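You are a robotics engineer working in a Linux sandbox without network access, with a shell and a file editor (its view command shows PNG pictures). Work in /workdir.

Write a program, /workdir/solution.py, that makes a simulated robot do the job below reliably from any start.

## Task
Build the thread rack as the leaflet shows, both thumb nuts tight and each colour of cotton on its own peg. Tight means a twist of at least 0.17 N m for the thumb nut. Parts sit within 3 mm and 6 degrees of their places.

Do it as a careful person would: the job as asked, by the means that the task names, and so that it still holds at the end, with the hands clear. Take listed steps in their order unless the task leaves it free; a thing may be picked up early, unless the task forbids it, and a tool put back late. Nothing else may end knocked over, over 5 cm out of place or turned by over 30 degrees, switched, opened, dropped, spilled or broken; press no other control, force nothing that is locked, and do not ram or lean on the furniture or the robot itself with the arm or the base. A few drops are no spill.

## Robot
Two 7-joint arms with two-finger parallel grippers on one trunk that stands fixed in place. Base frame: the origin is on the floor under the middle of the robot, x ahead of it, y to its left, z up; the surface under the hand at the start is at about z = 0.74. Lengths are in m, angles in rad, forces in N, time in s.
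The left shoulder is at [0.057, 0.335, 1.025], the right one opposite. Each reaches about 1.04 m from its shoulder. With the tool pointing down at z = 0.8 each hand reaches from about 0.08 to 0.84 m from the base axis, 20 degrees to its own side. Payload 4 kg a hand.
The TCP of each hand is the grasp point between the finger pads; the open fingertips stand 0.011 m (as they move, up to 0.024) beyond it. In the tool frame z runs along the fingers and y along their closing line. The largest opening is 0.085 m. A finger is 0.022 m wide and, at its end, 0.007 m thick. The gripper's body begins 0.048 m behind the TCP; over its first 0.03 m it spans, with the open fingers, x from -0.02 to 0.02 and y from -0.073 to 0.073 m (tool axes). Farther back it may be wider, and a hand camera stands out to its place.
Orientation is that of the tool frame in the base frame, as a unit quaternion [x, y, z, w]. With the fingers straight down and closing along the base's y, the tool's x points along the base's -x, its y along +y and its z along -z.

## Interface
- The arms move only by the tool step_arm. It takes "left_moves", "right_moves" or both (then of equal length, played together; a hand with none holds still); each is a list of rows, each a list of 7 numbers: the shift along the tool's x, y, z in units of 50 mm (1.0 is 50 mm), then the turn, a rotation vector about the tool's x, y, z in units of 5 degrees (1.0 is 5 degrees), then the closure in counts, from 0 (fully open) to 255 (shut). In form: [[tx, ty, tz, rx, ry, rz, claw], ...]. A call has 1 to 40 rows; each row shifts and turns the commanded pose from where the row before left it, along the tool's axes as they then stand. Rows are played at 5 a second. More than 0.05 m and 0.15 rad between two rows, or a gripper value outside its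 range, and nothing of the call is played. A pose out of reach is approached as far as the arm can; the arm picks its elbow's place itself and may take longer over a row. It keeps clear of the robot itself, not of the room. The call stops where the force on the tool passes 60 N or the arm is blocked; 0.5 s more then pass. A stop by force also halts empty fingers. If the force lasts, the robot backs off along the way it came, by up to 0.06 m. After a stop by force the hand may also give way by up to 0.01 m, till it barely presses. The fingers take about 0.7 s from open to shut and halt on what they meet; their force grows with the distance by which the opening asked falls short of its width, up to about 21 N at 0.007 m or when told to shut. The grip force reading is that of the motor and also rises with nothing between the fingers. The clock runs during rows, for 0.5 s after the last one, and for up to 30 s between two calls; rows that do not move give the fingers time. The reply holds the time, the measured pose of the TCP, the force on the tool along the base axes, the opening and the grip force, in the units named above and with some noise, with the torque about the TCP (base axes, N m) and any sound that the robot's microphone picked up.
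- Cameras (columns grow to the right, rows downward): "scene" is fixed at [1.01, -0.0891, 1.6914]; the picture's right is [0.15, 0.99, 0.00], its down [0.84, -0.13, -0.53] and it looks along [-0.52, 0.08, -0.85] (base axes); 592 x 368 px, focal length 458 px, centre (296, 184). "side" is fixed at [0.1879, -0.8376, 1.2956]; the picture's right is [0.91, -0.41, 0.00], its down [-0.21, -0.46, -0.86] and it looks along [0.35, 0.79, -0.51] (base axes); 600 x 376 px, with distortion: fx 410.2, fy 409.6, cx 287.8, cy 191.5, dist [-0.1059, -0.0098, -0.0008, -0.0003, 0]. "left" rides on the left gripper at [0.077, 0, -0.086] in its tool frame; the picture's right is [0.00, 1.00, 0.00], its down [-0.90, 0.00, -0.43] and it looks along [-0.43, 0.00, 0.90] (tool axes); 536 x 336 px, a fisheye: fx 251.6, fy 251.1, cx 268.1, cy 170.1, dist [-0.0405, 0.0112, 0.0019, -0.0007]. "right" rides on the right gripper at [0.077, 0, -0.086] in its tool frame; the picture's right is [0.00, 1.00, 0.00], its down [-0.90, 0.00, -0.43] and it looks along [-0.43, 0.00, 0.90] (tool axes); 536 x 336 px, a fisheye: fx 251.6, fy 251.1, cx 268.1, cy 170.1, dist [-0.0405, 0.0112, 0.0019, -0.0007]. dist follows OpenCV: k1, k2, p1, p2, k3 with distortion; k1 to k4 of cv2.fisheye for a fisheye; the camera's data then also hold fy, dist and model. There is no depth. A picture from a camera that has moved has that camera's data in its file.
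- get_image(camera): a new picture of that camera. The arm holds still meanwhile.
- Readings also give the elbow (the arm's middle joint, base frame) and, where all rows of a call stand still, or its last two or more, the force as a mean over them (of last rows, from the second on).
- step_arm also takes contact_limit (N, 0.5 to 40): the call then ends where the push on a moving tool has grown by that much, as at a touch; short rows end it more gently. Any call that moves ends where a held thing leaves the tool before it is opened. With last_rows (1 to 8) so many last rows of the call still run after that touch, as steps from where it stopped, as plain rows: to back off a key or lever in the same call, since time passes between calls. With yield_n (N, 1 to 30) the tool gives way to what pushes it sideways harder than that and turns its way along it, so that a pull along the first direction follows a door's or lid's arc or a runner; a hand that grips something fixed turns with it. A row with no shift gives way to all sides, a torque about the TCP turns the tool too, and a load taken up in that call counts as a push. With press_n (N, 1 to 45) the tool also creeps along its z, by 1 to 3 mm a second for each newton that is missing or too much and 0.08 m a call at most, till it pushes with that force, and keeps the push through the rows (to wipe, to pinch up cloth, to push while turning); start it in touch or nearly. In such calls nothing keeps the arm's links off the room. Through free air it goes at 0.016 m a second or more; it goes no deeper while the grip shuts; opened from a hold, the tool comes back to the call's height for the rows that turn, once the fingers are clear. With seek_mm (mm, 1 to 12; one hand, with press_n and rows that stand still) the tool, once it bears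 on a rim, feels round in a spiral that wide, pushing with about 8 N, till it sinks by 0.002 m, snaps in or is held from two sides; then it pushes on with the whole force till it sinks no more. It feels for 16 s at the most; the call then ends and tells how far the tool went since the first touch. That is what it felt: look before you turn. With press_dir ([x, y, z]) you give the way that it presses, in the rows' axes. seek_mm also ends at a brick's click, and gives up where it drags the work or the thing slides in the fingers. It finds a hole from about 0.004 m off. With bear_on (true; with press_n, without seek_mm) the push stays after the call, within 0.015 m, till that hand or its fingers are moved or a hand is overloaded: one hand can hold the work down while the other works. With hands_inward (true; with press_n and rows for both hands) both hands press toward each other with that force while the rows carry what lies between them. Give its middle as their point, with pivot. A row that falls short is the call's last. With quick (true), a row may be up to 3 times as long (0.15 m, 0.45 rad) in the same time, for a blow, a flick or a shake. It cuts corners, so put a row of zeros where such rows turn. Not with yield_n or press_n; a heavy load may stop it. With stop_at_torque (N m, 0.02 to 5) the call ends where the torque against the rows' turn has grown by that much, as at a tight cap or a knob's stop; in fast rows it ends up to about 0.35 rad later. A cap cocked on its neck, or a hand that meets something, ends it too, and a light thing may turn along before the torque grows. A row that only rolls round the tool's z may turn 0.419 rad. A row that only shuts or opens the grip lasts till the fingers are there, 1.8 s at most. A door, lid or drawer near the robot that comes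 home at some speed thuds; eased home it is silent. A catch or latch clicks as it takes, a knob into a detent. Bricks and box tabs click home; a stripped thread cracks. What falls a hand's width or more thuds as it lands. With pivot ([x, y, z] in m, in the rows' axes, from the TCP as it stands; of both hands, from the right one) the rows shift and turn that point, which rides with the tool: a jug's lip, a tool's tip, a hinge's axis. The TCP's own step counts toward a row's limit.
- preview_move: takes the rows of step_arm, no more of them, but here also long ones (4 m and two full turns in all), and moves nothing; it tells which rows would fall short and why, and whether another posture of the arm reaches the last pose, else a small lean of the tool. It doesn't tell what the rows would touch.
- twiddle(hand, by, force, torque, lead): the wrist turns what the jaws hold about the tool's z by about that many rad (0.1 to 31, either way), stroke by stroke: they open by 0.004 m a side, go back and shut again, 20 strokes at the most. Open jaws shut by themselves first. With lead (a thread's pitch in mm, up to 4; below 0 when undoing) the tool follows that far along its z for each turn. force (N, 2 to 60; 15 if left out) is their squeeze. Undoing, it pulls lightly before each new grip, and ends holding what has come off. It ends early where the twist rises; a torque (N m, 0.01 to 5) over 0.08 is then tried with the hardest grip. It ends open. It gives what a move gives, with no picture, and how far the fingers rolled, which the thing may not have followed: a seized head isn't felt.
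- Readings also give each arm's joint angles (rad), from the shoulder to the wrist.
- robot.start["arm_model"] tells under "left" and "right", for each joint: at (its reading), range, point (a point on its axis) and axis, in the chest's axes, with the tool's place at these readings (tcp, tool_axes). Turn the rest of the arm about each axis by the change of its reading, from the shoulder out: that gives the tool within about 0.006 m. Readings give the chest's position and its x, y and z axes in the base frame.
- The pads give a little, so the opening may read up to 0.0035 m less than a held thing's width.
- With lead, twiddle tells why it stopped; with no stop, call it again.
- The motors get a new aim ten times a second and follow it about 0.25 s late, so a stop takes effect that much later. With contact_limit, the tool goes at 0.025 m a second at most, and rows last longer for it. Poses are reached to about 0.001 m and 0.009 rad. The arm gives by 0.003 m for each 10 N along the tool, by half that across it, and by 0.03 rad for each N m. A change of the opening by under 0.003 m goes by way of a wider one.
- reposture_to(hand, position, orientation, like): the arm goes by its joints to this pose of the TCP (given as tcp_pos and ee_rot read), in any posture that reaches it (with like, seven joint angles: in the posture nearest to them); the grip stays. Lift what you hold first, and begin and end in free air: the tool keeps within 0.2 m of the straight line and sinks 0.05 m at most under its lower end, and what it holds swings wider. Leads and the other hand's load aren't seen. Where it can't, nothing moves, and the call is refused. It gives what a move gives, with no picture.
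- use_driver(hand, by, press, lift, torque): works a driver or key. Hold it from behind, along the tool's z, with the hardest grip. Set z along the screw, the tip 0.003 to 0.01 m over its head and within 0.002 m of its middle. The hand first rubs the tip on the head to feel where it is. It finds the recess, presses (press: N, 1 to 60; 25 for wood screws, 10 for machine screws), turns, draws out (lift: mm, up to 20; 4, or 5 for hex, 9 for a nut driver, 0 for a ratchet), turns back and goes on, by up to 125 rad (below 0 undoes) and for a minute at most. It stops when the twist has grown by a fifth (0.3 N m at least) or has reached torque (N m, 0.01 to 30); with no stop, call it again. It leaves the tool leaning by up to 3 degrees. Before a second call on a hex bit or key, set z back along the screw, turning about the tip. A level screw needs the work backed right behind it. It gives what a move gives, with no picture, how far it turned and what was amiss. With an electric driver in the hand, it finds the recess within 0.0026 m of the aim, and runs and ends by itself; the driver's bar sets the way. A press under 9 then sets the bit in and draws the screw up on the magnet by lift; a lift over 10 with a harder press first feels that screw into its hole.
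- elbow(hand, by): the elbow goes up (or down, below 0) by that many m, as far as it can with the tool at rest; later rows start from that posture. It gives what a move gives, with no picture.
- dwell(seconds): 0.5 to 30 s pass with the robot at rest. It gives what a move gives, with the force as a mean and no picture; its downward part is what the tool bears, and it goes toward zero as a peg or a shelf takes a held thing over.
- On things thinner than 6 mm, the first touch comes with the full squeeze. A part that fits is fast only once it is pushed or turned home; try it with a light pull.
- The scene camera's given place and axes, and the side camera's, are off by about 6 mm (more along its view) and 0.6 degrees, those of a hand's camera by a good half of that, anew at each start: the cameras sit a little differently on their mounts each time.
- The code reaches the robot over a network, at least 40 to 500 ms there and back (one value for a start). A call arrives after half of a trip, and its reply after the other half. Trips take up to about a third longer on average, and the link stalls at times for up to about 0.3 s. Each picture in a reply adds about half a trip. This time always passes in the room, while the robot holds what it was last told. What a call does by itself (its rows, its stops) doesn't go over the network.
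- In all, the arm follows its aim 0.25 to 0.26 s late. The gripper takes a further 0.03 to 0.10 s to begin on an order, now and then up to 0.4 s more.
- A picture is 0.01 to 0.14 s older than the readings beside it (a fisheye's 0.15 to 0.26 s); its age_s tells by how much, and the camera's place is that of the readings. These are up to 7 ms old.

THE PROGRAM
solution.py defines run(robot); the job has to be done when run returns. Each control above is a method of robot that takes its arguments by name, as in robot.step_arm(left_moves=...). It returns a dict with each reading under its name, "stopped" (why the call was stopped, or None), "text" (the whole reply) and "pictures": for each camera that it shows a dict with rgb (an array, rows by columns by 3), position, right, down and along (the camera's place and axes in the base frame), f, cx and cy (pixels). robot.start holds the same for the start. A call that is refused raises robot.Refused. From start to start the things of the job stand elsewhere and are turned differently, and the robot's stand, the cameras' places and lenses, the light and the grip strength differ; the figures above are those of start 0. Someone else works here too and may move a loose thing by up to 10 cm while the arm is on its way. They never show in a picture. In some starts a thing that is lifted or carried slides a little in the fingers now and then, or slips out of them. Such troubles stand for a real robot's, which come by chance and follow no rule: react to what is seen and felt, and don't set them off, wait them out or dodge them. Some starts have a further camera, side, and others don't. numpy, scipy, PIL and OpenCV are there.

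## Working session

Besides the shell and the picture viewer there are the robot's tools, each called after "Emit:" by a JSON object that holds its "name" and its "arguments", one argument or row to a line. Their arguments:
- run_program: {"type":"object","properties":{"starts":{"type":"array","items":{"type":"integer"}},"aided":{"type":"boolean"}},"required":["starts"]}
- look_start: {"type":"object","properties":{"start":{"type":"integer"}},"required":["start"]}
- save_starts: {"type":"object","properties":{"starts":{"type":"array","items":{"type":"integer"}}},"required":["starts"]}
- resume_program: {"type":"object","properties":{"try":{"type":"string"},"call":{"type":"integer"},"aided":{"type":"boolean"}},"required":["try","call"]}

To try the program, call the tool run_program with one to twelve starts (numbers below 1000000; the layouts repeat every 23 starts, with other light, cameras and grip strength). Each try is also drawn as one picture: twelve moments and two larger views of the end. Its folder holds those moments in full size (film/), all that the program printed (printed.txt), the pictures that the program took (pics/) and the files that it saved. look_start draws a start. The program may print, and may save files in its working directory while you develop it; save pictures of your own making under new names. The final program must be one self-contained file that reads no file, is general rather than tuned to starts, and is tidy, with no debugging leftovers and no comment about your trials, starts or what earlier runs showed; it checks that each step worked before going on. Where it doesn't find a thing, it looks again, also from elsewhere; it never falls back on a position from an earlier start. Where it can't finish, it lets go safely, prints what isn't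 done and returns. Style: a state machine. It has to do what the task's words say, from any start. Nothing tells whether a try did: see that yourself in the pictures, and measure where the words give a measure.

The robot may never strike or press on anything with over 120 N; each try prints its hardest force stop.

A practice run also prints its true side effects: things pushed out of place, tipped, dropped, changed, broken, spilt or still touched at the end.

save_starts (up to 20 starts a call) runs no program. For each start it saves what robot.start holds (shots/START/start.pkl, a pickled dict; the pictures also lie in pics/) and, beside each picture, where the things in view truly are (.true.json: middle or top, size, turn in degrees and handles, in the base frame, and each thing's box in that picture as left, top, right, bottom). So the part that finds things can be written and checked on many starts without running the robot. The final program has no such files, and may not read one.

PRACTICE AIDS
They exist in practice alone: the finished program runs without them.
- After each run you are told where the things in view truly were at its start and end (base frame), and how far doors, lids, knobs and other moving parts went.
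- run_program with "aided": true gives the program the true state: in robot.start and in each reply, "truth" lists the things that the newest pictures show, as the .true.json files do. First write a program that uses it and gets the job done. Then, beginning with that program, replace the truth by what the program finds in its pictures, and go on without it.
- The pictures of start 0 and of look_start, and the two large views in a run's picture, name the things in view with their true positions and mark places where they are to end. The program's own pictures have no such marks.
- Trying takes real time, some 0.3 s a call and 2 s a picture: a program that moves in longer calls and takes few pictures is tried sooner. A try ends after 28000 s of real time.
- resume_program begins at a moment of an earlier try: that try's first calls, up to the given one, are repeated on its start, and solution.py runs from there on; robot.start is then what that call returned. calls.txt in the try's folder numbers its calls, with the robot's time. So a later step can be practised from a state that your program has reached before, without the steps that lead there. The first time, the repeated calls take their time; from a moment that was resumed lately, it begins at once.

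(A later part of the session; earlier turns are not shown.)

View /workdir/v/a.png

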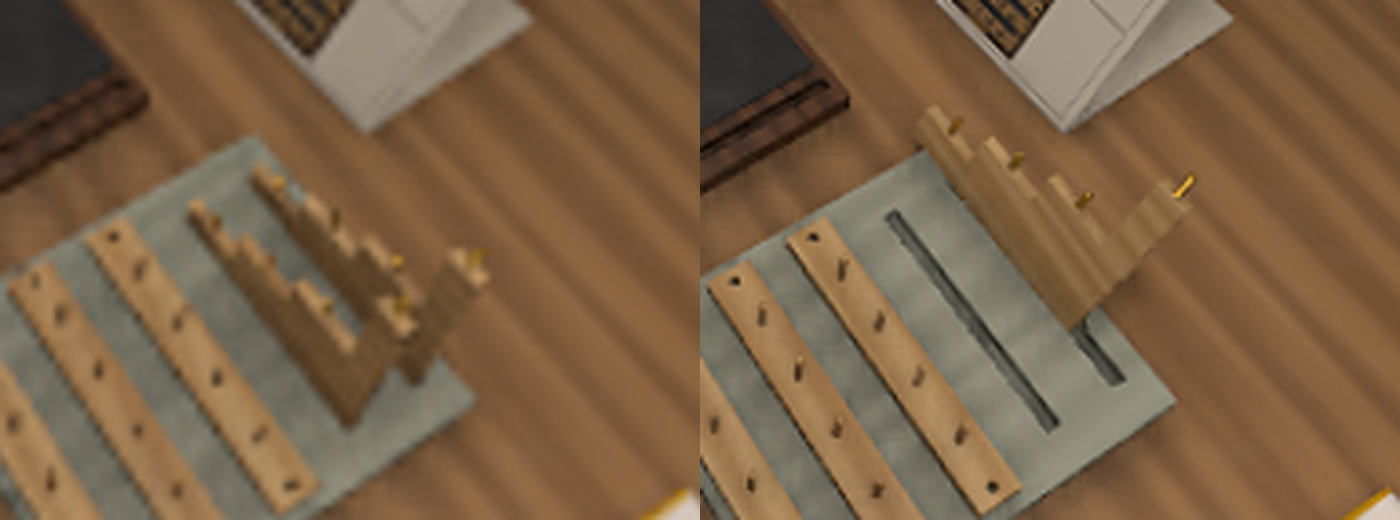

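```bash
cd /workdir; cat src/80_job.py
```

```text
# ---------------------------------------------------------------- the job

KIT = {SIDE: 2, RAIL: 3, BAR: 1, REEL: 12, NUT: 2}
LOOKOUTS = ((0.6, 0.36), (0.1, 0.56), (-0.3, 0.62), (-0.7, 0.45), (0.0, 0.36))
PATIENCE = 8


class Job:
    """The state machine: each state is a method that returns the next state, or None at the end."""

    def __init__(self, robot):
        self.rig = Rig(robot)
        self.rack = Rack(self.rig)
        self.step, self.move, self.stroke = self.rack.steps[0], None, None
        self.views, self.sought, self.amiss = [], None, []

    def run(self, state=None):
        state = state or self.unfold
        while state:
            self.snapshot(state)  # DBG
            try:
                state = state()
            except Trouble as trouble:
                state = self.recovery(trouble)

    # getting to know the table

    def unfold(self):
        """Brings both arms up and out to the sides, elbows up."""
        for hand in self.rig.hands:
            hand.rise(hand.berth[2, 3])
        for hand in self.rig.hands:
            hand.start_afresh()
            hand.park()
        return self.look_round

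    def look_round(self):
        """Finds the large things from high up."""
        rig, again = self.rig, self.step.failures
        rig.floor = TABLE + 0.25
        for hand in rig.hands:
            for bearing, distance in LOOKOUTS:
                hand.go(hand.stance((bearing + 0.15 * np.sin(2 * again)) * hand.side, distance, 1.16, 0.5))
                self.views.append(hand.look())
            hand.park()
        rig.things = find_layout(self.views)
        if not rig.all(BASE) or len(rig.all(BOARD, SIDE)) < 4 and again < 2:
            raise Trouble("the base, the kit's boards and the sides were not all found")
        self.step.part = rig.all(BASE)[0]
        self.step.part.placed, self.sought = True, self.step.part
        rig.floor = TABLE + (0.04 if len(rig.all(SIDE)) == 2 else 0.15)
        return self.survey

    def tour(self, points, distance=0.27):
        """Views of the points, each by the hand that it suits; views of the same point differ."""
        views = []
        owners = [min(self.rig.hands, key=lambda hand: hand.handicap(point) + 0.3 * (not hand.other.is_parked)) for point in points]
        for hand in sorted(self.rig.hands, key=lambda hand: hand.is_parked):
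            views += self.visit(hand, [point for point, owner in zip(points, owners) if owner is hand], distance)
        return views

    def visit(self, hand, points, distance):
        """Views of the points by one hand; a point that it cannot get at is left out."""
        views, earlier = [], []
        for point in points:
            hand.get_ready()
            pose = hand.outlook(point, distance, [pose for seen, pose in earlier if np.allclose(seen, point)])
            if pose is not None:
                earlier.append((point, pose))
                try:
                    hand.go(pose)
                except Blocked as blocked:
                    note("visit", blocked)  # DBG
                    continue
                views.append(hand.look())
        return views

    def survey(self):
        """Calibrates the cameras on the base and the boards, and finds all the parts."""
        rig = self.rig
        corners = np.vstack([apply(thing.pose, thing.shape.corners) for thing in rig.all(BASE, BOARD)])
        points, views = raster(area_round(corners, 0), 0.15), []
        owners = [min(rig.hands, key=lambda hand: hand.handicap(point)) for point in points]
        for hand in rig.hands[::-1]:
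            views += self.visit(hand, [self.step.part.centre] * 6 + [point for point, owner in zip(points, owners) if owner is hand], 0.27)
        adjust(rig.all(BASE, BOARD, SIDE), self.views + views, rig.things)
        balance(views, rig.things)
        mark_slots(rig.things)
        rig.things += find_pins(views, rig.things)
        rig.area = area_round(corners, 0.11)
        self.take_stock(views, rig.area)
        self.views = views
        return self.look_closer

    def look_closer(self):
        """Looks again at the doubtful parts, and all over the table if any are missing."""
        rig = self.rig
        doubtful = [thing for thing in rig.all(RAIL, BAR, REEL, NUT) if is_doubtful(thing, self.views)]
        points = [thing.centre for thing in doubtful for _ in range(2)] + list(self.all_over() if self.missing() else [])
        if points:
            views = self.views + self.lookout(points)
            rig.things = [thing for thing in rig.things if thing not in doubtful]
            for reel in rig.all(REEL):
                reel.colour = ""
            self.take_stock(views, Solid(rig.area.pose, rig.area.half + 0.03), doubtful)
        rig.ground = np.vstack([apply(thing.pose, thing.shape.middle + 0.9 * (thing.shape.corners - thing.shape.middle))
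                                for thing in rig.things if thing.shape is not LEAFLET]) * [1, 1, 0] + TABLE * Z
        rig.floor, self.views, self.step.done = TABLE, [], True
        return self.choose

    def all_over(self):
        """Points that cover the table, other ones each time."""
        area = self.rig.area
        return raster(Solid(area.pose, area.half - 0.06), 0.17) + 0.04 * heading(2.4 * self.step.failures)

    def missing(self):
        held = [hand.load.thing.shape for hand in self.rig.hands if hand.load]
        counts = {shape: count - len(self.rig.all(shape)) - held.count(shape) for shape, count in KIT.items()}
        return {shape: count for shape, count in counts.items() if count}

    def take_stock(self, views, area, guesses=(), doubtful=True):
        """Strikes off the loose parts that the views no longer show, and finds the missing ones in the area."""
        rig, sweep = self.rig, Sweep(views, area)
        for thing in rig.all(*KIT):
            near = [view for view in views_on(thing.centre, views, 4) if np.linalg.norm(view.pose[:3, 3] - thing.centre) < 0.35]
            if not thing.placed and len(near) > 1 and not confirm(thing, near, rig.things) and thing.seen > 60:
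                rig.things.remove(thing)
        for shape, count in self.missing().items():
            found = find(shape, count, sweep, rig.things, [guess for guess in guesses if guess.shape is shape], doubtful)
            rig.things += found
            note("found", shape.name, count, [(round(t.score, 2), (t.centre / MM).astype(int).tolist(), int(np.degrees(tilt_of(t.pose)))) for t in found])  # DBG
        named = {reel.colour for reel in rig.all(REEL)}
        name_colours([reel for reel in rig.all(REEL) if not reel.colour], [name for name in COTTONS if name not in named],
                     views, rig.things)

    def lookout(self, points):
        """Views of the points, taken from high enough to clear a side whose place is not known."""
        self.rig.floor = TABLE + 0.17 * (SIDE in self.missing() or self.sought.shape is SIDE)
        try:
            return self.tour(points)
        finally:
            self.rig.floor = TABLE

    def search_near(self):
        """Looks for a thing round the place where it was last seen."""
        rig, sought = self.rig, self.sought
        centre = np.r_[sought.centre[:2], TABLE + 0.02]
        around = [centre + 0.07 * heading(self.step.failures + 2 * np.pi * index / 5) for index in range(5)]
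        self.views = self.lookout([sought.centre] * 2 + around)
        rig.things = [thing for thing in rig.things if thing is not sought]
        self.take_stock(self.views, Solid(frame(centre), np.array([0.2, 0.2, 0.1])), round_about(sought), doubtful=False)
        return self.search_all if self.missing() else self.choose

    def search_all(self):
        """Looks for what is missing all over the table."""
        area = self.rig.area
        self.take_stock(self.views + self.lookout(self.all_over()), Solid(area.pose, area.half + 0.1), round_about(self.sought))
        self.views = []
        return self.choose

    def search_base(self):
        """Finds the rack again after it has been moved."""
        rig, base = self.rig, self.rack.base
        riders = [thing for thing in rig.things if thing.placed and thing is not base]
        others = [thing for thing in rig.things if not thing.placed]
        rig.floor = TABLE + 0.16
        views = self.tour([base.centre] * 4, 0.4)
        rig.floor = TABLE
        sweep = Sweep(views, Solid(frame(base.centre), np.array([0.3, 0.3, 0.1])), 3 * MM)
        trials = [Thing(BASE, base.pose), *sweep.propose(BASE, RESTS[BASE][0], 5)]
        found = best_of([fit(trial, views, others, LEVEL) for trial in trials], 1, [], 0.3)
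        if not found:
            raise Lost(base)
        change = found[0].pose @ inverse(base.pose)
        for part in (base, *riders):
            part.pose = change @ part.pose
        return self.place if self.move and self.move.hand.load else self.choose

    # building

    def choose(self):
        """Takes the first step of the leaflet that is not done."""
        if self.step.done:
            self.rig.shunned = []
        self.step = next((step for step in self.rack.steps if not step.done), self.rack.steps[-1])
        if self.step.inspect_first or self.step.done:
            return self.inspect
        return self.start_screwing if self.step.part else self.plan

    def inspect(self):
        """Looks the rack over from several sides, and takes up again a step whose part is out of place."""
        steps = self.rack.steps
        points = [apply(side.goal, np.array([0, y, z]) * MM) for side in steps[1:3]
                  for y, z in ((STUD_Y, POST_TOP), (STUD_Y, POST_TOP), STEPS[1])]
        self.amiss = self.rack.review(self.tour(points, 0.24))
        for step in self.amiss[::-1]:
            if step.shape is not NUT and not any(other.part and step in other.below for other in steps):
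                thing, self.step = step.part, step
                step.done, step.part, thing.placed = False, None, False
                raise Lost(thing, "is out of place")
        for step in steps[-2:]:
            if step.done and self.rack.stands_high(step):
                step.done, self.step = False, step
                raise Trouble(f"the {step.name} stands too high")
        self.step.inspect_first = False
        return self.finish if self.step.done else self.choose

    def plan(self):
        step = self.step
        if step.stops > PATIENCE:
            return self.finish
        things = [thing for thing in self.rig.all(step.shape) if not thing.placed and thing.colour == step.colour]
        if not things:
            raise Missing(f"no {step.name} is in sight")
        alike = [other for other in self.rack.steps if (other.shape, other.colour) == (step.shape, step.colour)]
        self.move = plan(self.rig, things, [other.goal for other in alike if not other.part], 11 + 3 * step.stops)
        if self.move is None:
            raise Missing(f"no way was found to carry the {step.name}")
        note("plan", step.name, self.move.hand.name, self.move.cost, "pitch", np.degrees(np.pi - tilt_of(self.move.grasp)), "grip", (inverse(self.move.thing.pose) @ self.move.grasp)[:3, 3] / MM, "from", self.move.thing.centre / MM, "stop", None if self.move.stop is None else self.move.stop[:3, 3] / MM)  # DBG
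        return self.pick

    def pick(self):
        if not take(self.move):
            return self.plan
        return self.place if self.move.stop is None else self.stop_over

    def stop_over(self):
        """Sets the part down so that it can be taken in a better hold."""
        set_down(self.move.hand, self.move.stop)
        self.step.stops += 1
        return self.plan

    def place(self):
        Fitting(self.rack, self.move.hand, self.step).run()
        return self.check

    def check(self):
        """Lets go of the part and sees that it sits in its place."""
        rack, step, thing = self.rack, self.step, self.move.thing
        if not (rack.accept(step, thing, [release(self.move.hand)], 0.45)
                or rack.accept(step, thing, self.tour([thing.centre] * 3), 0.33)):
            raise Lost(thing, "does not sit in its place")
        step.done = step.shape is not NUT
        return self.choose

    def start_screwing(self):
        """Chooses how to turn the nut, and takes the open fingers down round it."""
        step = self.step
        stroke = cheapest(stroke for hand in self.rig.hands for stroke in strokes_of(hand, step))
        if stroke is None:
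            raise Trouble(f"no hand can turn the {step.name}")
        hand, first = stroke.hand, stroke.angles[:1]
        note("stroke", hand.name, stroke.cost, np.degrees(stroke.angles[[0, -1]]), "pitch", np.degrees(np.pi - tilt_of(stroke.grip)), stroke.grip[:3, 3] / MM)  # DBG
        approach(hand, stroke.poses(first)[0], NUT_JAWS, step.part)
        self.rack.locate([hand.look()], step)
        self.stroke = stroke
        if not reach_down(hand, stroke.poses(first)[0], step.part):
            raise Trouble(f"the fingers did not get round the {step.name}")
        return self.run_down

    def run_down(self):
        """Runs the nut down the free part of its thread with a light grip."""
        stroke, resisted_before = self.stroke, False
        while self.step.misses(self.step.part.pose)[0, 2] > 0.3 * MM:
            angle, resisted = stroke.turn_nut(NUT_JAWS[0] - 4 * MM, SNUG, stroke.angles, **stroke.brisk)
            stroke.sink(THREAD * max(angle, 0.5) / (2 * np.pi))
            stroke.swing_back()
            if resisted and resisted_before:
                break
            resisted_before = resisted
        return self.tighten

    def tighten(self):
        """Turns the nut slowly with a firm grip, till it resists a fresh grip from the start."""
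        stroke, resisted_before = self.stroke, False
        spare = 2 * np.pi * (5 + self.step.misses(self.step.part.pose)[0, 2] / THREAD)
        stroke.sink(NUT_TRAVEL)
        self.rack.remember(self.step)
        while spare > 0:
            angle, resisted = stroke.turn_nut(0, FIRM, stroke.angles[:10], turning=0.07)
            if resisted and resisted_before and angle < 0.7:
                return self.wrench
            stroke.swing_back()
            spare, resisted_before = spare - max(angle, 0.7), resisted
        raise Trouble(f"the {self.step.name} turns without getting tight")

    def wrench(self):
        """Gives the nut its last twist, by steps that end without the recoil of a torque stop."""
        twists = []
        for twist in itertools.islice(self.stroke.twists(), 12):
            twists.append(twist)
            if twist > TIGHT:
                break
        if max(twists) < FIRM and np.mean(twists[-6:]) < FIRM / 2:
            raise Trouble(f"the {self.step.name} is not tight yet")
        self.step.done = True
        return self.leave_nut

    def leave_nut(self):
        stroke, self.stroke = self.stroke, None
        let_go(stroke.hand, NUT_JAWS)
        return self.choose

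    # troubles, and the end

    def recovery(self, trouble):
        """The state that deals with a trouble."""
        print(f"{self.step.name}: {trouble}")
        note("TROUBLE", trouble)  # DBG
        rig, hand = self.rig, self.move and self.move.hand
        rig.shunned, rig.attempt = rig.shunned + rig.attempt, []
        self.step.failures += 1
        if self.step.failures > PATIENCE:
            return self.finish
        if not self.rack.steps[0].done:
            return self.look_round
        if self.stroke:
            return self.leave_nut
        if hand and hand.load and not is_gripping(hand, hand.load.jaws):
            return self.mind_load
        if isinstance(trouble, Lost) and trouble.thing.shape is BASE:
            return self.search_base
        if hand and hand.load:
            return self.unload
        if isinstance(trouble, Lost):
            self.sought = trouble.thing
            return self.search_near
        return self.search_all if isinstance(trouble, Missing) else self.choose

    def mind_load(self):
        """Finds out whether the load has fallen out of the fingers or has only twisted in them."""
        hand = self.move.hand
        hand.shut()
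        if hand.opening > 1.5 * MM:
            hand.load.jaws = hand.opening + np.array([0, 10 * MM])
            return self.unload
        self.sought, hand.load = hand.load.below(hand.pose), None
        return self.search_near

    def unload(self):
        """Sets down the part that could not be placed, so that it can be taken anew."""
        set_down(self.move.hand, nearest_rest(self.move.hand))
        return self.choose

    def finish(self):
        """Lets go, takes the hands clear and tells how the job stands."""
        for hand in sorted(self.rig.hands, key=lambda hand: hand.is_parked):
            try:
                if self.stroke:
                    self.leave_nut()
                if hand.load and hand.opening > 1.5 * MM:
                    self.unload()
            except Trouble as trouble:
                print(trouble)
            try:
                hand.park()
            except Trouble as trouble:
                print(trouble)
        left = [step.name for step in self.rack.steps if not step.done or step in self.amiss]
        print("Not done, or not in place: " + ", ".join(left) if left else "The rack is built and both thumb nuts are tight.")
        return None


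def run(robot):
    Job(robot).run()
```

```bash
cd /workdir/dev; cat logs.py; cat s2.py; cat vt.py; cat ../src/32_search.py; sed -n 1,168p ../src/20_parts.py | grep -n -i -A14 "RESTS" | head -70
```

```text
import pickle,glob
def log(run):
    p=glob.glob(f'/workdir/runs/{run}*/log.pkl')[0]; out=[]
    with open(p,'rb') as f:
        while True:
            try: out.append(pickle.load(f))
            except EOFError: return out
def views_of(run,cams=None):
    import sol
    cams=cams or {'left':sol.Camera(),'right':sol.Camera()}; V=[]; last=None
    for name,kw,r,dt in log(run):
        if name=='get_image':
            h=kw['camera']
            if h in cams: V.append(sol.View(r['pictures'][h],cams[h],last[h+'_opening'])); V[-1].hand=h; V[-1].truth=r.get('truth')
        elif 'time_s' in r: last=r
    return cams,V
def states(run):
    out=[]
    with open(glob.glob(f'/workdir/runs/{run}*/states.pkl')[0],'rb') as f:
        while True:
            try: out.append(pickle.load(f))
            except EOFError: return out
def job_at(run,call,robot=None):
    """the job as it was at the last state change at or before this call"""
    import sol
    return sol.restore([s for s in states(run) if s[0]<=call][-1][3],robot)
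def view_at(L,job,call):
    import sol
    n,kw,r,_=L[call]; h=kw['camera']; last=[x[2] for x in L[:call] if h+'_opening' in x[2]][-1]
    return sol.View(r['pictures'][h],[x for x in job.rig.hands if x.name==h][0].camera,last[h+'_opening'])
from vt import *
from logs import *
for st in states(sys.argv[1])[:6]:
    if st[1] in ('survey','look_closer'):
        job=sol.restore(st[3],None); print(st[:3])
        for t in job.rig.things:
            if t.shape not in (REEL,NUT): print('  ',desc(t))
import sys,glob,json,time,re; sys.path.insert(0,'/workdir/dev'); sys.path.insert(0,'/workdir')
from sol import *
import sol
from cam import load
from truth import things as true_things
np.set_printoptions(precision=4,suppress=True,linewidth=200)
def from_truth(t):
    n=t['name']; sh=BASE if 'base' in n else SIDE if 'side' in n else BAR if 'bar' in n else REEL
    p=level_frame([*t['centre'][:2],t['foot_top_z'][0]],np.radians(t['yaw']))
    return Thing(sh,p,colour=n.split()[0] if sh is REEL else '')
def desc(t): return '%-12s c %s yaw %7.2f tilt %6.2f low %.4f score %.2f'%(t,t.centre,np.degrees(yaw_of(t.pose)),np.degrees(tilt_of(t.pose)),apply(t.pose,t.shape.corners)[:,2].min(),t.score)
def draw(view,things,s=3,others=None,crop=None,gain=1.3,mask=False):
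    im=np.clip(view.rgb[...,::-1]*float(gain),0,255).astype(np.uint8)
    if mask: im[view.free==0]=im[view.free==0]//2+np.uint8([60,0,0])
    im=cv2.resize(im,None,fx=s,fy=s,interpolation=cv2.INTER_CUBIC)
    for t in things:
        for tr in traces_of(t,[view],things if others is None else others,2):
            for p,q in zip((tr.pixels+0.5)*s-0.5,np.max(tr.strength*np.exp(-.5*(tr.offsets/.8)**2),axis=1)):
                cv2.circle(im,(int(p[0]*16),int(p[1]*16)),int(16*max(1,s/3)),(0,255,0) if q>0.4 else (0,0,255),-1,cv2.LINE_AA,4)
    if crop is not None:
        c,r=crop; uv=(view.project(np.array(c))+0.5)*s; r=int(r*s); im=cv2.getRectSubPix(im,(2*r,2*r),tuple(float(x) for x in uv))
    return im
def grid(ims,cols,out='/workdir/v/a.png'):
    ims=list(ims)
    while len(ims)%cols: ims.append(np.zeros_like(ims[0]))
    cv2.imwrite(out,np.vstack([np.hstack(ims[i:i+cols]) for i in range(0,len(ims),cols)]))
def edge_report(pairs,others,minn=8):
    from collections import defaultdict
    D=defaultdict(list)
    for t,views in pairs:
      for tr in traces_of(t,views,others,4):
        loc=apply(inverse(t.pose),tr.points)/MM; pull=tr.pull@t.pose[:3,:3]*MM
        k=np.argmax(tr.strength*np.exp(-.5*(tr.offsets/2.5)**2),1); i=np.arange(len(k)); off=tr.offsets[i,k]; st=tr.strength[i,k]
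        E=t.shape.edges
        for p,g,o,s in zip(loc,pull,off,st):
            j=np.argmin(np.linalg.norm(E[:,:3]/MM-p,axis=1))
            if s<0.4 or np.linalg.norm(E[j,:3]/MM-p)>0.01: continue
            ax=np.argmax(np.abs(E[j,3:6]))
            if abs(E[j,3+ax])<0.9999: continue
            D[tuple('*' if a==ax else round(float(p[a]),1) for a in range(3))].append((*g,o))
    for key in sorted(D,key=str):
        A=np.array(D[key])
        if len(A)<minn: continue
        w=np.ones(len(A))
        for it in range(8):
            x=np.linalg.solve((A[:,:3].T*w)@A[:,:3]+np.eye(3)*0.3,(A[:,:3].T*w)@A[:,3]); r=A[:,3]-A[:,:3]@x; w=1/(1+(r/0.5)**2)
        print(key,len(A),x.round(2),round(float(np.median(abs(r))),2))
SHAPES={s.name:s for s in (SLOTTED,PINS,BASE,BOARD,LEAFLET,SIDE,RAIL,BAR,REEL,NUT)}
def cached(s):
    import pickle
    c,V,F=pickle.load(open(f'/workdir/dev/cache/{s}.pkl','rb')); return c,V,[Thing(SHAPES[n],p) for n,p in F]
def ortho(V,pose,xs,ys,pitch=0.001,power=12):
    a=np.arange(*xs,pitch); b=np.arange(*ys,pitch)[::-1]; A,B=np.meshgrid(a,b); P=apply(pose,np.dstack([A,B,0*A])); tot=0; W=0
    for v in V:
        uv=v.project(P); e=v.pose[:3,3]; d=np.linalg.norm(P-e,axis=-1); w=(np.abs((e-pose[:3,3])@pose[:3,2])/d*0.3/d)**power*v.sample(uv,v.free)
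        tot=tot+w[...,None]*v.sample(uv); W=W+w
    return np.clip(1.25*tot/(W[...,None]+1e-30),0,255).astype(np.uint8)[...,::-1].copy()
def cached_all(s):
    import pickle
    c,V,_=cached(s); K=[Thing(SHAPES[n],p) for n,p in pickle.load(open(f'/workdir/dev/cache/{s}_all.pkl','rb'))]; tt=true_things(s)
    for t in K:
        if t.shape is REEL:
            x=min(tt,key=lambda x:np.linalg.norm(np.array(x['centre'])-t.centre)); t.colour=x['name'].split()[0] if np.linalg.norm(np.array(x['centre'])-t.centre)<.01 else 'none'
    return c,V,K
def round_report(pairs,minn=10):
    from collections import defaultdict
    D=defaultdict(list)
    for t,views,others in pairs:
      sh=t.shape; rods=[(s.pose[0,3]/MM,s.pose[1,3]/MM) for s in sh.solids if s.round]+([(-100,0),(100,0)] if sh in (RAIL,BAR) else [])
      for tr in traces_of(t,views,others,3):
        loc=apply(inverse(t.pose),tr.points)/MM; pull=tr.pull@t.pose[:3,:3]*MM
        k=np.argmax(tr.strength*np.exp(-.5*(tr.offsets/1.5)**2),1); i=np.arange(len(k)); off=tr.offsets[i,k]; st=tr.strength[i,k]
        for p,g,o,s in zip(loc,pull,off,st):
            c=min(rods,key=lambda c:np.hypot(p[0]-c[0],p[1]-c[1])); d=np.r_[p[:2]-c,0]; r=np.linalg.norm(d)
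            if s<0.5 or r>(14 if sh.turns==24 else 4): continue
            rim=np.linalg.norm(sh.edges[:,:3]/MM-p,axis=1).min()<0.01
            D[(round(c[0],1),round(c[1],1),round(2*r,1),round(p[2],1) if rim else -1)].append((2*0.5*g@d/r,g[0],g[1],g[2],o))
    for key in sorted(D):
        A=np.array(D[key])
        if len(A)<minn: continue
        w=np.ones(len(A))
        for it in range(8):
            x=np.linalg.solve((A[:,:4].T*w)@A[:,:4]+np.eye(4)*0.3,(A[:,:4].T*w)@A[:,4]); r=A[:,4]-A[:,:4]@x; w=1/(1+(r/0.5)**2)
        print('  ',tuple(map(float,key)),len(A),'d_dia %.2f dx %.2f dy %.2f dz %.2f'%(2*x[0],*x[1:]),round(float(np.median(abs(r))),2))

# ---------------------------------------------------------------- searching

LOGARITHM = np.log(np.arange(256) + 25).astype(np.float32)
LAYER, BINS = 4 * MM, 8


class Sweep:
    """The edges of many pictures laid on level planes: they add up only at their true height."""

    def __init__(self, views, area, pitch=2 * MM):
        self.views, self.pitch, self.layers = views, pitch, {}
        self.cells = 8 * np.ceil(area.half[:2] / pitch / 4).astype(int)
        self.origin = area.pose @ frame([*(-self.cells * pitch / 2), -area.pose[2, 3]])

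    def laid(self, view, height):
        """The part of the plane that a view covers: its window, its edges and their weight."""
        eye = apply(inverse(self.origin), view.pose[:3, 3])
        above = eye[2] - height
        first = np.clip(np.floor((eye[:2] - 2 * above) / self.pitch / 8), 0, self.cells // 8).astype(int)
        last = np.clip(np.ceil((eye[:2] + 2 * above) / self.pitch / 8), 0, self.cells // 8).astype(int)
        if above < 0.05 or np.any(last <= first):
            return None
        xs, ys = ((8 * np.arange(first[k] - 1, last[k] + 1) + 3.5) * self.pitch for k in (0, 1))
        points = np.stack([*np.meshgrid(xs, ys, indexing="ij"), np.full((len(xs), len(ys)), height)], axis=-1)
        distance = np.linalg.norm(points - eye, axis=-1)
        coarse = np.dstack([view.project(apply(self.origin, points)), above ** 2 / (distance ** 2 + 0.15 ** 2) ** 2 / 6])
        fine = cv2.resize(coarse.astype(np.float32), None, fx=8, fy=8, interpolation=cv2.INTER_LINEAR)[8:-8, 8:-8]
        pixels = np.ascontiguousarray(fine[..., :2])
        weight = cv2.erode(view.sample(pixels, view.free), np.ones((3, 3), np.uint8)) * fine[..., 2]
        image = cv2.GaussianBlur(cv2.LUT(view.sample(pixels), LOGARITHM), (3, 3), 0.6)
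        dx, dy = cv2.Scharr(image, -1, 0, 1, scale=1 / 32), cv2.Scharr(image, -1, 1, 0, scale=1 / 32)
        ones = np.ones((1, 3), np.float32)
        cosine, sine = cv2.transform(dx * dx - dy * dy, ones), cv2.transform(2 * dx * dy, ones)
        scale = weight / (cv2.magnitude(cosine, sine) + 0.07 ** 2)
        return np.s_[8 * first[0]:8 * last[0], 8 * first[1]:8 * last[1]], cosine * scale, sine * scale, weight

    def layer(self, index):
        """For each direction across an edge, how clearly the plane shows one (-7 to 7)."""
        if index not in self.layers:
            sums = np.zeros((3, *self.cells), np.float32)
            for view in self.views:
                window, *maps = self.laid(view, TABLE + index * LAYER) or (None,)
                for total, part in zip(sums, maps):
                    total[window] += part
            cosine, sine = 7 * sums[:2] / (sums[2] + 0.1)
            self.layers[index] = np.array([np.rint(np.cos(angle) * cosine + np.sin(angle) * sine)
                                           for angle in 2 * np.pi * np.arange(BINS) / BINS], np.int8)
        return self.layers[index]

    def match(self, points, directions):
        """The mean evidence for these edges, for each shift of them that keeps their middle in the area."""
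        cells = np.rint(points[:, :2] / self.pitch).astype(int).tolist()
        layers = np.rint((points[:, 2] - TABLE) / LAYER).astype(int).tolist()
        bins = (np.rint(np.arctan2(directions[:, 0], -directions[:, 1]) / np.pi * BINS).astype(int) % BINS).tolist()
        total, (rows, columns) = np.zeros(self.cells, np.int16), self.cells
        for first in range(0, len(cells), 18):
            part = np.zeros(self.cells, np.int8)
            for (x, y), layer, direction in itertools.islice(zip(cells, layers, bins), first, first + 18):
                if abs(x) < rows and abs(y) < columns:
                    part[max(-x, 0):rows - max(x, 0), max(-y, 0):columns - max(y, 0)] += \
                        self.layer(layer)[direction, max(x, 0):rows + min(x, 0), max(y, 0):columns + min(y, 0)]
            total += part
        return total

    def propose(self, shape, rest, count):
        """The best poses of a shape that lies in this way, whatever its place and heading."""
        rest = shifted(rest, -apply(rest, shape.middle) * [1, 1, 0])
        points, directions = shape.outline(apply(inverse(rest), [1e-3, 2e-3, 50]))
        points, directions = apply(rest, points), directions @ rest[:3, :3].T
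        usable = (np.abs(directions[:, 2]) < 0.9) & (points[:, 2] > TABLE + 3 * MM)
        lengthwise = np.abs(directions[:, 0]) > 0.7
        groups = [np.flatnonzero(usable & kind) for kind in (lengthwise, ~lengthwise)]
        chosen = np.concatenate([np.resize(group[spread_out(points[group] * [1, 1, 0], 36, MM)], 36)
                                 for group in groups if len(group)])
        points, directions = points[chosen], directions[chosen]
        circle = 2 * np.pi / (shape.turns if abs(rest[2, 2]) > 0.999 else 1)
        steps = 1 if circle < 1 else int(np.ceil(circle * shape.size / self.pitch / 1.8))
        best, yaws = np.full(self.cells, -1, np.int16), np.zeros(self.cells, np.float32)
        for yaw in np.arange(steps) * circle / steps:
            axes = turn(yaw * Z)[:3, :3]
            total = self.match(points @ axes.T, directions @ axes.T)
            np.putmask(yaws, total > best, yaw)
            np.maximum(best, total, out=best)
        smooth = cv2.GaussianBlur(best.astype(np.float32), (3, 3), 0.4)
        peaks = np.argwhere((smooth == cv2.dilate(smooth, np.ones((7, 7), np.uint8))) & (best > 0))
        peaks = peaks[np.argsort(-best[tuple(peaks.T)])[:count]]
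        return [Thing(shape, self.origin @ level_frame([*(peak * self.pitch), 0], yaws[tuple(peak)]) @ rest)
                for peak in peaks]


def spread_out(points, count, spacing):
    """Indices of up to so many points that lie well apart."""
    chosen, distance = [], np.full(len(points), np.inf)
    while len(chosen) < count and distance.max() > spacing:
        chosen.append(np.argmax(distance))
        distance = np.minimum(distance, np.linalg.norm(points - points[chosen[-1]], axis=1))
    return np.array(chosen)

157:RESTS = {
158-    BASE: lying(BASE, UPRIGHT, [0]),
159-    BOARD: lying(BOARD, UPRIGHT, [0]),
160-    LEAFLET: lying(LEAFLET, [(60, 0)], [4]),
161-    SIDES: lying(SIDES, UPRIGHT, [6]),
162-    SIDE: lying(SIDE, UPRIGHT, (6, 12, *LEVELS)) + lying(SIDE, [(0, 90), (0, -90)], (*LEVELS, 8)),
163-    RAIL: lying(RAIL, UPRIGHT, (16, 0)) + lying(RAIL, [(0, 6), (27, 0), (14, 0), (12, 5), (-12, 5), (42, 0)], [0])
164-    + lying(RAIL, UPRIGHT, [26]) + lying(RAIL, [(90, 0), (135, 0)], LEVELS),
165-    BAR: lying(BAR, UPRIGHT, (16, 0, 26)) + lying(BAR, [(0, 7), (30, 0), (0, 3), (90, 0)], (0, 16)),
166-    REEL: lying(REEL, UPRIGHT + ON_EDGE, LEVELS) + lying(REEL, [(55, 0), (72, 0), (30, 0)], (0, 16)),
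167-    NUT: lying(NUT, UPRIGHT + UPSIDE_DOWN, LEVELS) + lying(NUT, [(135, 0), (45, 0), (90, 0)], (0, 16)),
168-}
```

```bash
cd /workdir; cat src/30_vision.py; cat src/33_colours.py | head -60
```

```text
# ---------------------------------------------------------------- pictures

MOUNT = frame_zx((0.077, 0, -0.086), (-0.43, 0, 0.9028), Y)


class Camera:
    """A hand camera; its mount and the colour that it gives to the boards are learnt from its pictures."""

    def __init__(self):
        self.mount, self.board = MOUNT, None


class View:
    """One picture of a hand camera."""

    def __init__(self, picture, camera, opening):
        left, _, right = np.linalg.svd(np.array([picture["right"], picture["down"], picture["along"]]).T)
        self.tool = frame(picture["position"], left @ right) @ inverse(MOUNT)
        self.camera, self.rgb = camera, np.ascontiguousarray(picture["rgb"], np.uint8)
        self.focal = np.array([picture["f"], picture.get("fy", picture["f"])])
        self.centre = np.array([picture["cx"], picture["cy"]])
        self.lens = [*picture["dist"][::-1], 1.0]
        self.fingers, self.load = Solids(finger_solids(opening) + PALM), Solids([])

    @property
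    def pose(self):
        return self.tool @ self.camera.mount

    def project(self, points):
        pose = self.pose
        local = (points - pose[:3, 3]) @ pose[:3, :3]
        radius = np.hypot(local[..., 0], local[..., 1]) + 1e-12
        angle = np.minimum(np.arctan2(radius, local[..., 2]), 1.5)
        scale = angle * np.polyval(self.lens, angle ** 2) / radius
        return local[..., :2] * scale[..., None] * self.focal + self.centre

    def free(self):
        """The pixels inside the lens's circle that the hand and its load leave free."""
        (height, width), stride = self.rgb.shape[:2], 4
        pixels = np.stack(np.meshgrid(np.arange(0, width, stride), np.arange(0, height, stride)), -1) + stride / 2
        plane = ((pixels - self.centre) / self.focal).reshape(-1, 2)
        bent = np.linalg.norm(plane, axis=1)
        angles = np.linspace(0, 1.5, 60)
        angle = np.interp(bent, angles * np.polyval(self.lens, angles ** 2), angles)
        far = apply(self.camera.mount, np.c_[unit(plane) * np.sin(angle)[:, None], np.cos(angle)])
        eye = self.camera.mount[:3, 3]
        free = (bent * self.focal[0] < width / 2 - 8) & ~self.fingers.hide(eye, far, 4 * MM)
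        free &= ~self.load.hide(eye, far, 2 * MM)
        return cv2.resize(free.reshape(pixels.shape[:2]).astype(np.uint8), (width, height),
                          interpolation=cv2.INTER_NEAREST)

    def sample(self, pixels, image=None):
        image = self.rgb if image is None else image
        return cv2.remap(image, pixels.astype(np.float32), None, cv2.INTER_LINEAR)

    def frames(self, pixels, margin=5):
        """Whether the pixels lie inside the picture and the lens's circle."""
        height, width = self.rgb.shape[:2]
        return ((np.linalg.norm(pixels - self.centre, axis=-1) < width / 2 - 4 - margin)
                & (pixels[..., 1] > margin) & (pixels[..., 1] < height - 1 - margin))

    def shows(self, points, hiders=None):
        eye = self.pose[:3, 3]
        local, own_eye = apply(inverse(self.tool), points), self.camera.mount[:3, 3]
        shown = self.frames(self.project(points)) & ~self.fingers.hide(own_eye, local, 1 * MM)
        shown &= ~self.load.hide(own_eye, local, 1.5 * MM)
        return shown if hiders is None else shown & ~hiders.hide(eye, points)


# ---------------------------------------------------------------- fitting a model to edges

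PEAKS = 4


class Trace:
    """The edges that one picture shows near the outline of one thing."""

    def __init__(self, view, thing, hiders, reach):
        self.view, self.thing = view, thing
        pose = view.pose
        eye = pose[:3, 3]
        points, directions = thing.shape.outline(apply(inverse(thing.pose), eye))
        points, directions = apply(thing.pose, points), directions @ thing.pose[:3, :3].T
        sideways = np.cross(unit(points - eye), directions)
        keep = view.shows(points, hiders) & (np.linalg.norm(sideways, axis=1) > 0.3)
        points, directions, sideways = points[keep], directions[keep], unit(sideways[keep])
        self.points, self.count = points, len(points)
        if not self.count:
            return
        self.pixels = view.project(points)
        tangent = unit(view.project(points + 1e-5 * directions) - self.pixels)
        self.normal = tangent[:, ::-1] * [-1, 1]
        rate = np.sum((view.project(points + 1e-5 * sideways) - self.pixels) * self.normal, axis=1) / 1e-5
        self.pull = rate[:, None] * sideways
        self.find_peaks(tangent, reach)

    def by_thing(self, centre):
        """How far each point moves in the picture as the thing shifts, or turns about the centre."""
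        return np.c_[self.pull, np.cross(self.points - centre, self.pull)]

    def by_camera(self):
        pose = self.view.pose
        return -self.by_thing(pose[:3, 3]) @ np.kron(np.eye(2), pose[:3, :3])

    def find_peaks(self, tangent, reach):
        """The strongest steps of colour across each point of the outline, to a part of a pixel."""
        offsets = np.arange(-reach - 2, reach + 2.1, 0.5)
        line = self.pixels[:, None] + offsets[:, None] * self.normal[:, None]
        lanes = [self.view.sample(line + lane * tangent[:, None]).astype(np.float32) for lane in (-1, 0, 1)]
        profile = sum(lanes) / 3
        step = np.linalg.norm(ndimage.gaussian_filter1d(profile, 1.3, axis=1, order=1), axis=2) * 2
        slant = np.linalg.norm(ndimage.gaussian_filter1d(lanes[2] - lanes[0], 1.3, axis=1), axis=2) / 2
        level = ndimage.uniform_filter1d(profile.mean(axis=2), 7, axis=1) + 25
        before, here, after = step[:, 2:-4], step[:, 3:-3], step[:, 4:-2]
        contrast = np.maximum(here - slant[:, 3:-3], 0) / level[:, 3:-3] * ((here > before) & (here >= after))
        exact = offsets[3:-3] + 0.25 * (before - after) / np.minimum(before - 2 * here + after, -1e-6)
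        best = np.argsort(-contrast, axis=1)[:, :PEAKS]
        contrast = np.take_along_axis(contrast, best, axis=1)
        self.offsets = np.clip(np.take_along_axis(exact, best, axis=1), -reach - 2, reach + 2)
        self.strength = contrast ** 2 / (contrast ** 2 + 0.05 ** 2)


def hiders_of(thing, others):
    return Solids([solid for other in others if other is not thing
                   and np.linalg.norm(other.centre - thing.centre) < other.shape.size + thing.shape.size + 0.15
                   for solid in other.solids])


def traces_of(thing, views, others, reach):
    hiders = hiders_of(thing, others)
    traces = [Trace(view, thing, hiders, reach) for view in views]
    return [trace for trace in traces if trace.count >= 5]


def nudge(things, centre, change):
    """Moves things by a small shift and a small turn about the centre."""
    for thing in things:
        thing.pose = frame(centre + change[:3]) @ turn(change[3:]) @ frame(-centre) @ thing.pose


def descend(slopes, traces, prior, so_far, reach):
    """The change that draws the outlines on to the edges, which are weighed ever more sharply; and its score."""
    offsets, strength = np.vstack([trace.offsets for trace in traces]), np.vstack([trace.strength for trace in traces])
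    change = np.zeros(slopes.shape[1])
    for blur in np.geomspace(reach / 2, max(reach / 5, 0.55), 10):
        belief = strength * np.exp(-0.5 * ((offsets - (slopes @ change)[:, None]) / blur) ** 2)
        belief /= (belief.sum(axis=1, keepdims=True) + 0.15) * max(blur, 1.0) ** 2
        change = np.linalg.solve(slopes.T @ (slopes * belief.sum(axis=1, keepdims=True)) + prior,
                                 slopes.T @ np.sum(belief * offsets, axis=1) - prior @ so_far)
    support = strength * np.exp(-0.5 * ((offsets - (slopes @ change)[:, None]) / 0.8) ** 2)
    return change, float(support.max(axis=1).sum() / (len(support) + 10))


def leeway(millimetres, radians, pose=np.eye(4), centre=None):
    """A prior that allows such shifts along, and turns about, the pose's axes; for changes about the centre."""
    lever = np.zeros(3) if centre is None else pose[:3, 3] - centre
    to_own = np.kron(np.eye(2), pose[:3, :3].T) @ np.block([[np.eye(3), np.cross(np.eye(3), lever).T],
                                                            [np.zeros((3, 3)), np.eye(3)]])
    return to_own.T @ np.diag(1 / np.r_[np.array(millimetres) * MM, radians] ** 2) @ to_own


FREE = leeway((10, 10, 10), (0.3, 0.3, 0.3))
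LEVEL = leeway((10, 10, 1e-3), (1e-5, 1e-5, 0.3))


def fit(thing, views, others=(), prior=FREE, reaches=(6, 3, 2), riders=()):
    """Fits the thing's pose, with what rides on it, to the pictures, and scores how well they bear it out."""
    so_far, thing.score, thing.seen = np.zeros(6), 0.0, 0
    for reach in reaches:
        traces = [trace for part in (thing, *riders) for trace in traces_of(part, views, others, reach)]
        if not traces:
            break
        centre = thing.centre
        slopes = np.vstack([trace.by_thing(centre) for trace in traces])
        change, thing.score = descend(slopes, traces, prior, so_far, reach)
        nudge((thing, *riders), centre, change)
        so_far, thing.seen = so_far + change, len(slopes)
    return thing


def adjust(things, views, others=(), reaches=(3, 2, 2)):
    """Fits the things' poses and the cameras' mounts together."""
    cameras = list({id(view.camera): view.camera for view in views}.values())
    size = 6 * (len(things) + len(cameras))
    prior = block_diag(*[LEVEL if thing.shape in (BASE, BOARD) else FREE for thing in things], *[FREE] * len(cameras))
    for reach in reaches:
        traces = [trace for thing in things for trace in traces_of(thing, views, others, reach)]
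        slopes = np.zeros((sum(trace.count for trace in traces), size))
        row = 0
        for trace in traces:
            own, lens = things.index(trace.thing), len(things) + cameras.index(trace.view.camera)
            slopes[row:row + trace.count, 6 * own:6 * own + 6] = trace.by_thing(trace.thing.centre)
            slopes[row:row + trace.count, 6 * lens:6 * lens + 6] = trace.by_camera()
            row += trace.count
        change = descend(slopes, traces, prior, np.zeros(size), reach)[0].reshape(-1, 6)
        for thing, part in zip(things, change):
            nudge([thing], thing.centre, part)
        for camera, part in zip(cameras, change[len(things):]):
            camera.mount = camera.mount @ frame(part[:3]) @ turn(part[3:])



# ---------------------------------------------------------------- colours

# Brightness, red against green and blue against green, as logarithms and relative to the boards.
COTTONS = {
    "white": (0.33, 0.07, 0.0), "grey": (-0.15, 0.06, 0.03), "brown": (-0.68, 0.39, -0.24),
    "black": (-1.0, 0.1, 0.0), "green": (-0.6, -0.53, -0.66), "teal": (-0.32, -0.86, 0.05),
    "blue": (-0.52, -0.23, 0.6), "purple": (-0.46, 0.51, 0.68), "red": (-0.67, 1.1, 0.04),
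    "orange": (-0.36, 0.68, -0.72), "yellow": (-0.22, 0.24, -1.22), "pink": (0.03, 0.56, 0.21)}
WOOD, BRASS = (-0.1, 0.23, -0.24), (-0.45, 0.3, -0.72)
AROUND = np.array([heading(angle) for angle in np.arange(16) * np.pi / 8])
COTTON_SURFACE = np.vstack([np.c_[12.6 * MM * AROUND + height * MM * Z, AROUND] for height in (13, 20, 27)])
FLANGE_SURFACE = np.vstack([np.c_[8.5 * MM * AROUND + (20 + 20 * end) * MM * Z, np.tile(end * Z, (16, 1))]
                            for end in (-1, 1)])
NUT_SURFACE = np.vstack([np.c_[7 * MM * AROUND + NUT_HEAD[1] * MM * Z, np.tile(Z, (16, 1))],
                         np.c_[10.5 * MM * AROUND + NUT_HEAD[0] * MM * Z, np.tile(-Z, (16, 1))],
                         np.c_[13 * MM * AROUND + 12 * MM * Z, AROUND]])
BOARD_SURFACE = np.array([[x * MM, y * MM, BOARD_HEIGHT, *Z] for x in range(-140, 141, 20) for y in range(-110, 111, 20)])


def colours_of(thing, surface, view, others):
    """The colours (logarithms) of those surface points that face the camera, as if they all faced up."""
    points, normals = apply(thing.pose, surface[:, :3]), surface[:, 3:] @ thing.pose[:3, :3].T
    facing = np.sum(unit(view.pose[:3, 3] - points) * normals, axis=1) > 0.25
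    facing[facing] = view.shows(points[facing], hiders_of(thing, others))
    if not facing.any():
        return np.zeros((0, 3))
    return np.log(view.sample(view.project(points[facing])[None])[0] + 8.0) + 0.55 * (1 - normals[facing, 2:])


def tones(colours):
    return colours @ np.array([[1 / 3, 1, 0], [1 / 3, -1, -1], [1 / 3, 0, 1]])


def unlike(one, other):
    return np.linalg.norm((np.array(one) - other) / [0.3, 0.12, 0.12], axis=-1)


def framing(board, views, others):
    """Up to 1 where one colour lies all along the inside of the board's outline and nowhere outside of it."""
    ring = np.array([point for at in np.linspace(-0.9, 0.9, 10) for point in ((at, 1), (at, -1), (1, at), (-1, at))])
    inner, outer = (apply(board.pose, np.c_[ring * (BOARD.solids[0].half[:2] + margin), np.full(len(ring), BOARD_HEIGHT)])
                    for margin in (-12 * MM, 12 * MM))
    hiders, marks = hiders_of(board, others), [np.zeros(20)]
    for view in views:
        shown = view.shows(inner, hiders) & view.shows(outer, hiders)
        if shown.sum() >= 10:
            inside, outside = (tones(np.log(view.sample(view.project(points[shown])[None])[0] + 8.0)) for points in (inner, outer))
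            usual = np.median(inside, axis=0)
            marks.append(np.exp(-unlike(inside, usual) ** 2 / 2) - np.exp(-unlike(outside, usual) ** 2 / 2))
    return np.concatenate(marks).mean()


def balance(views, known):
    """Learns what colour each camera gives to the boards."""
    for camera in {view.camera for view in views}:
        camera.board = np.median(np.vstack([colours_of(board, BOARD_SURFACE, view, known) for board in known for view in views
                                            if board.shape is BOARD and view.camera is camera]), axis=0)
```

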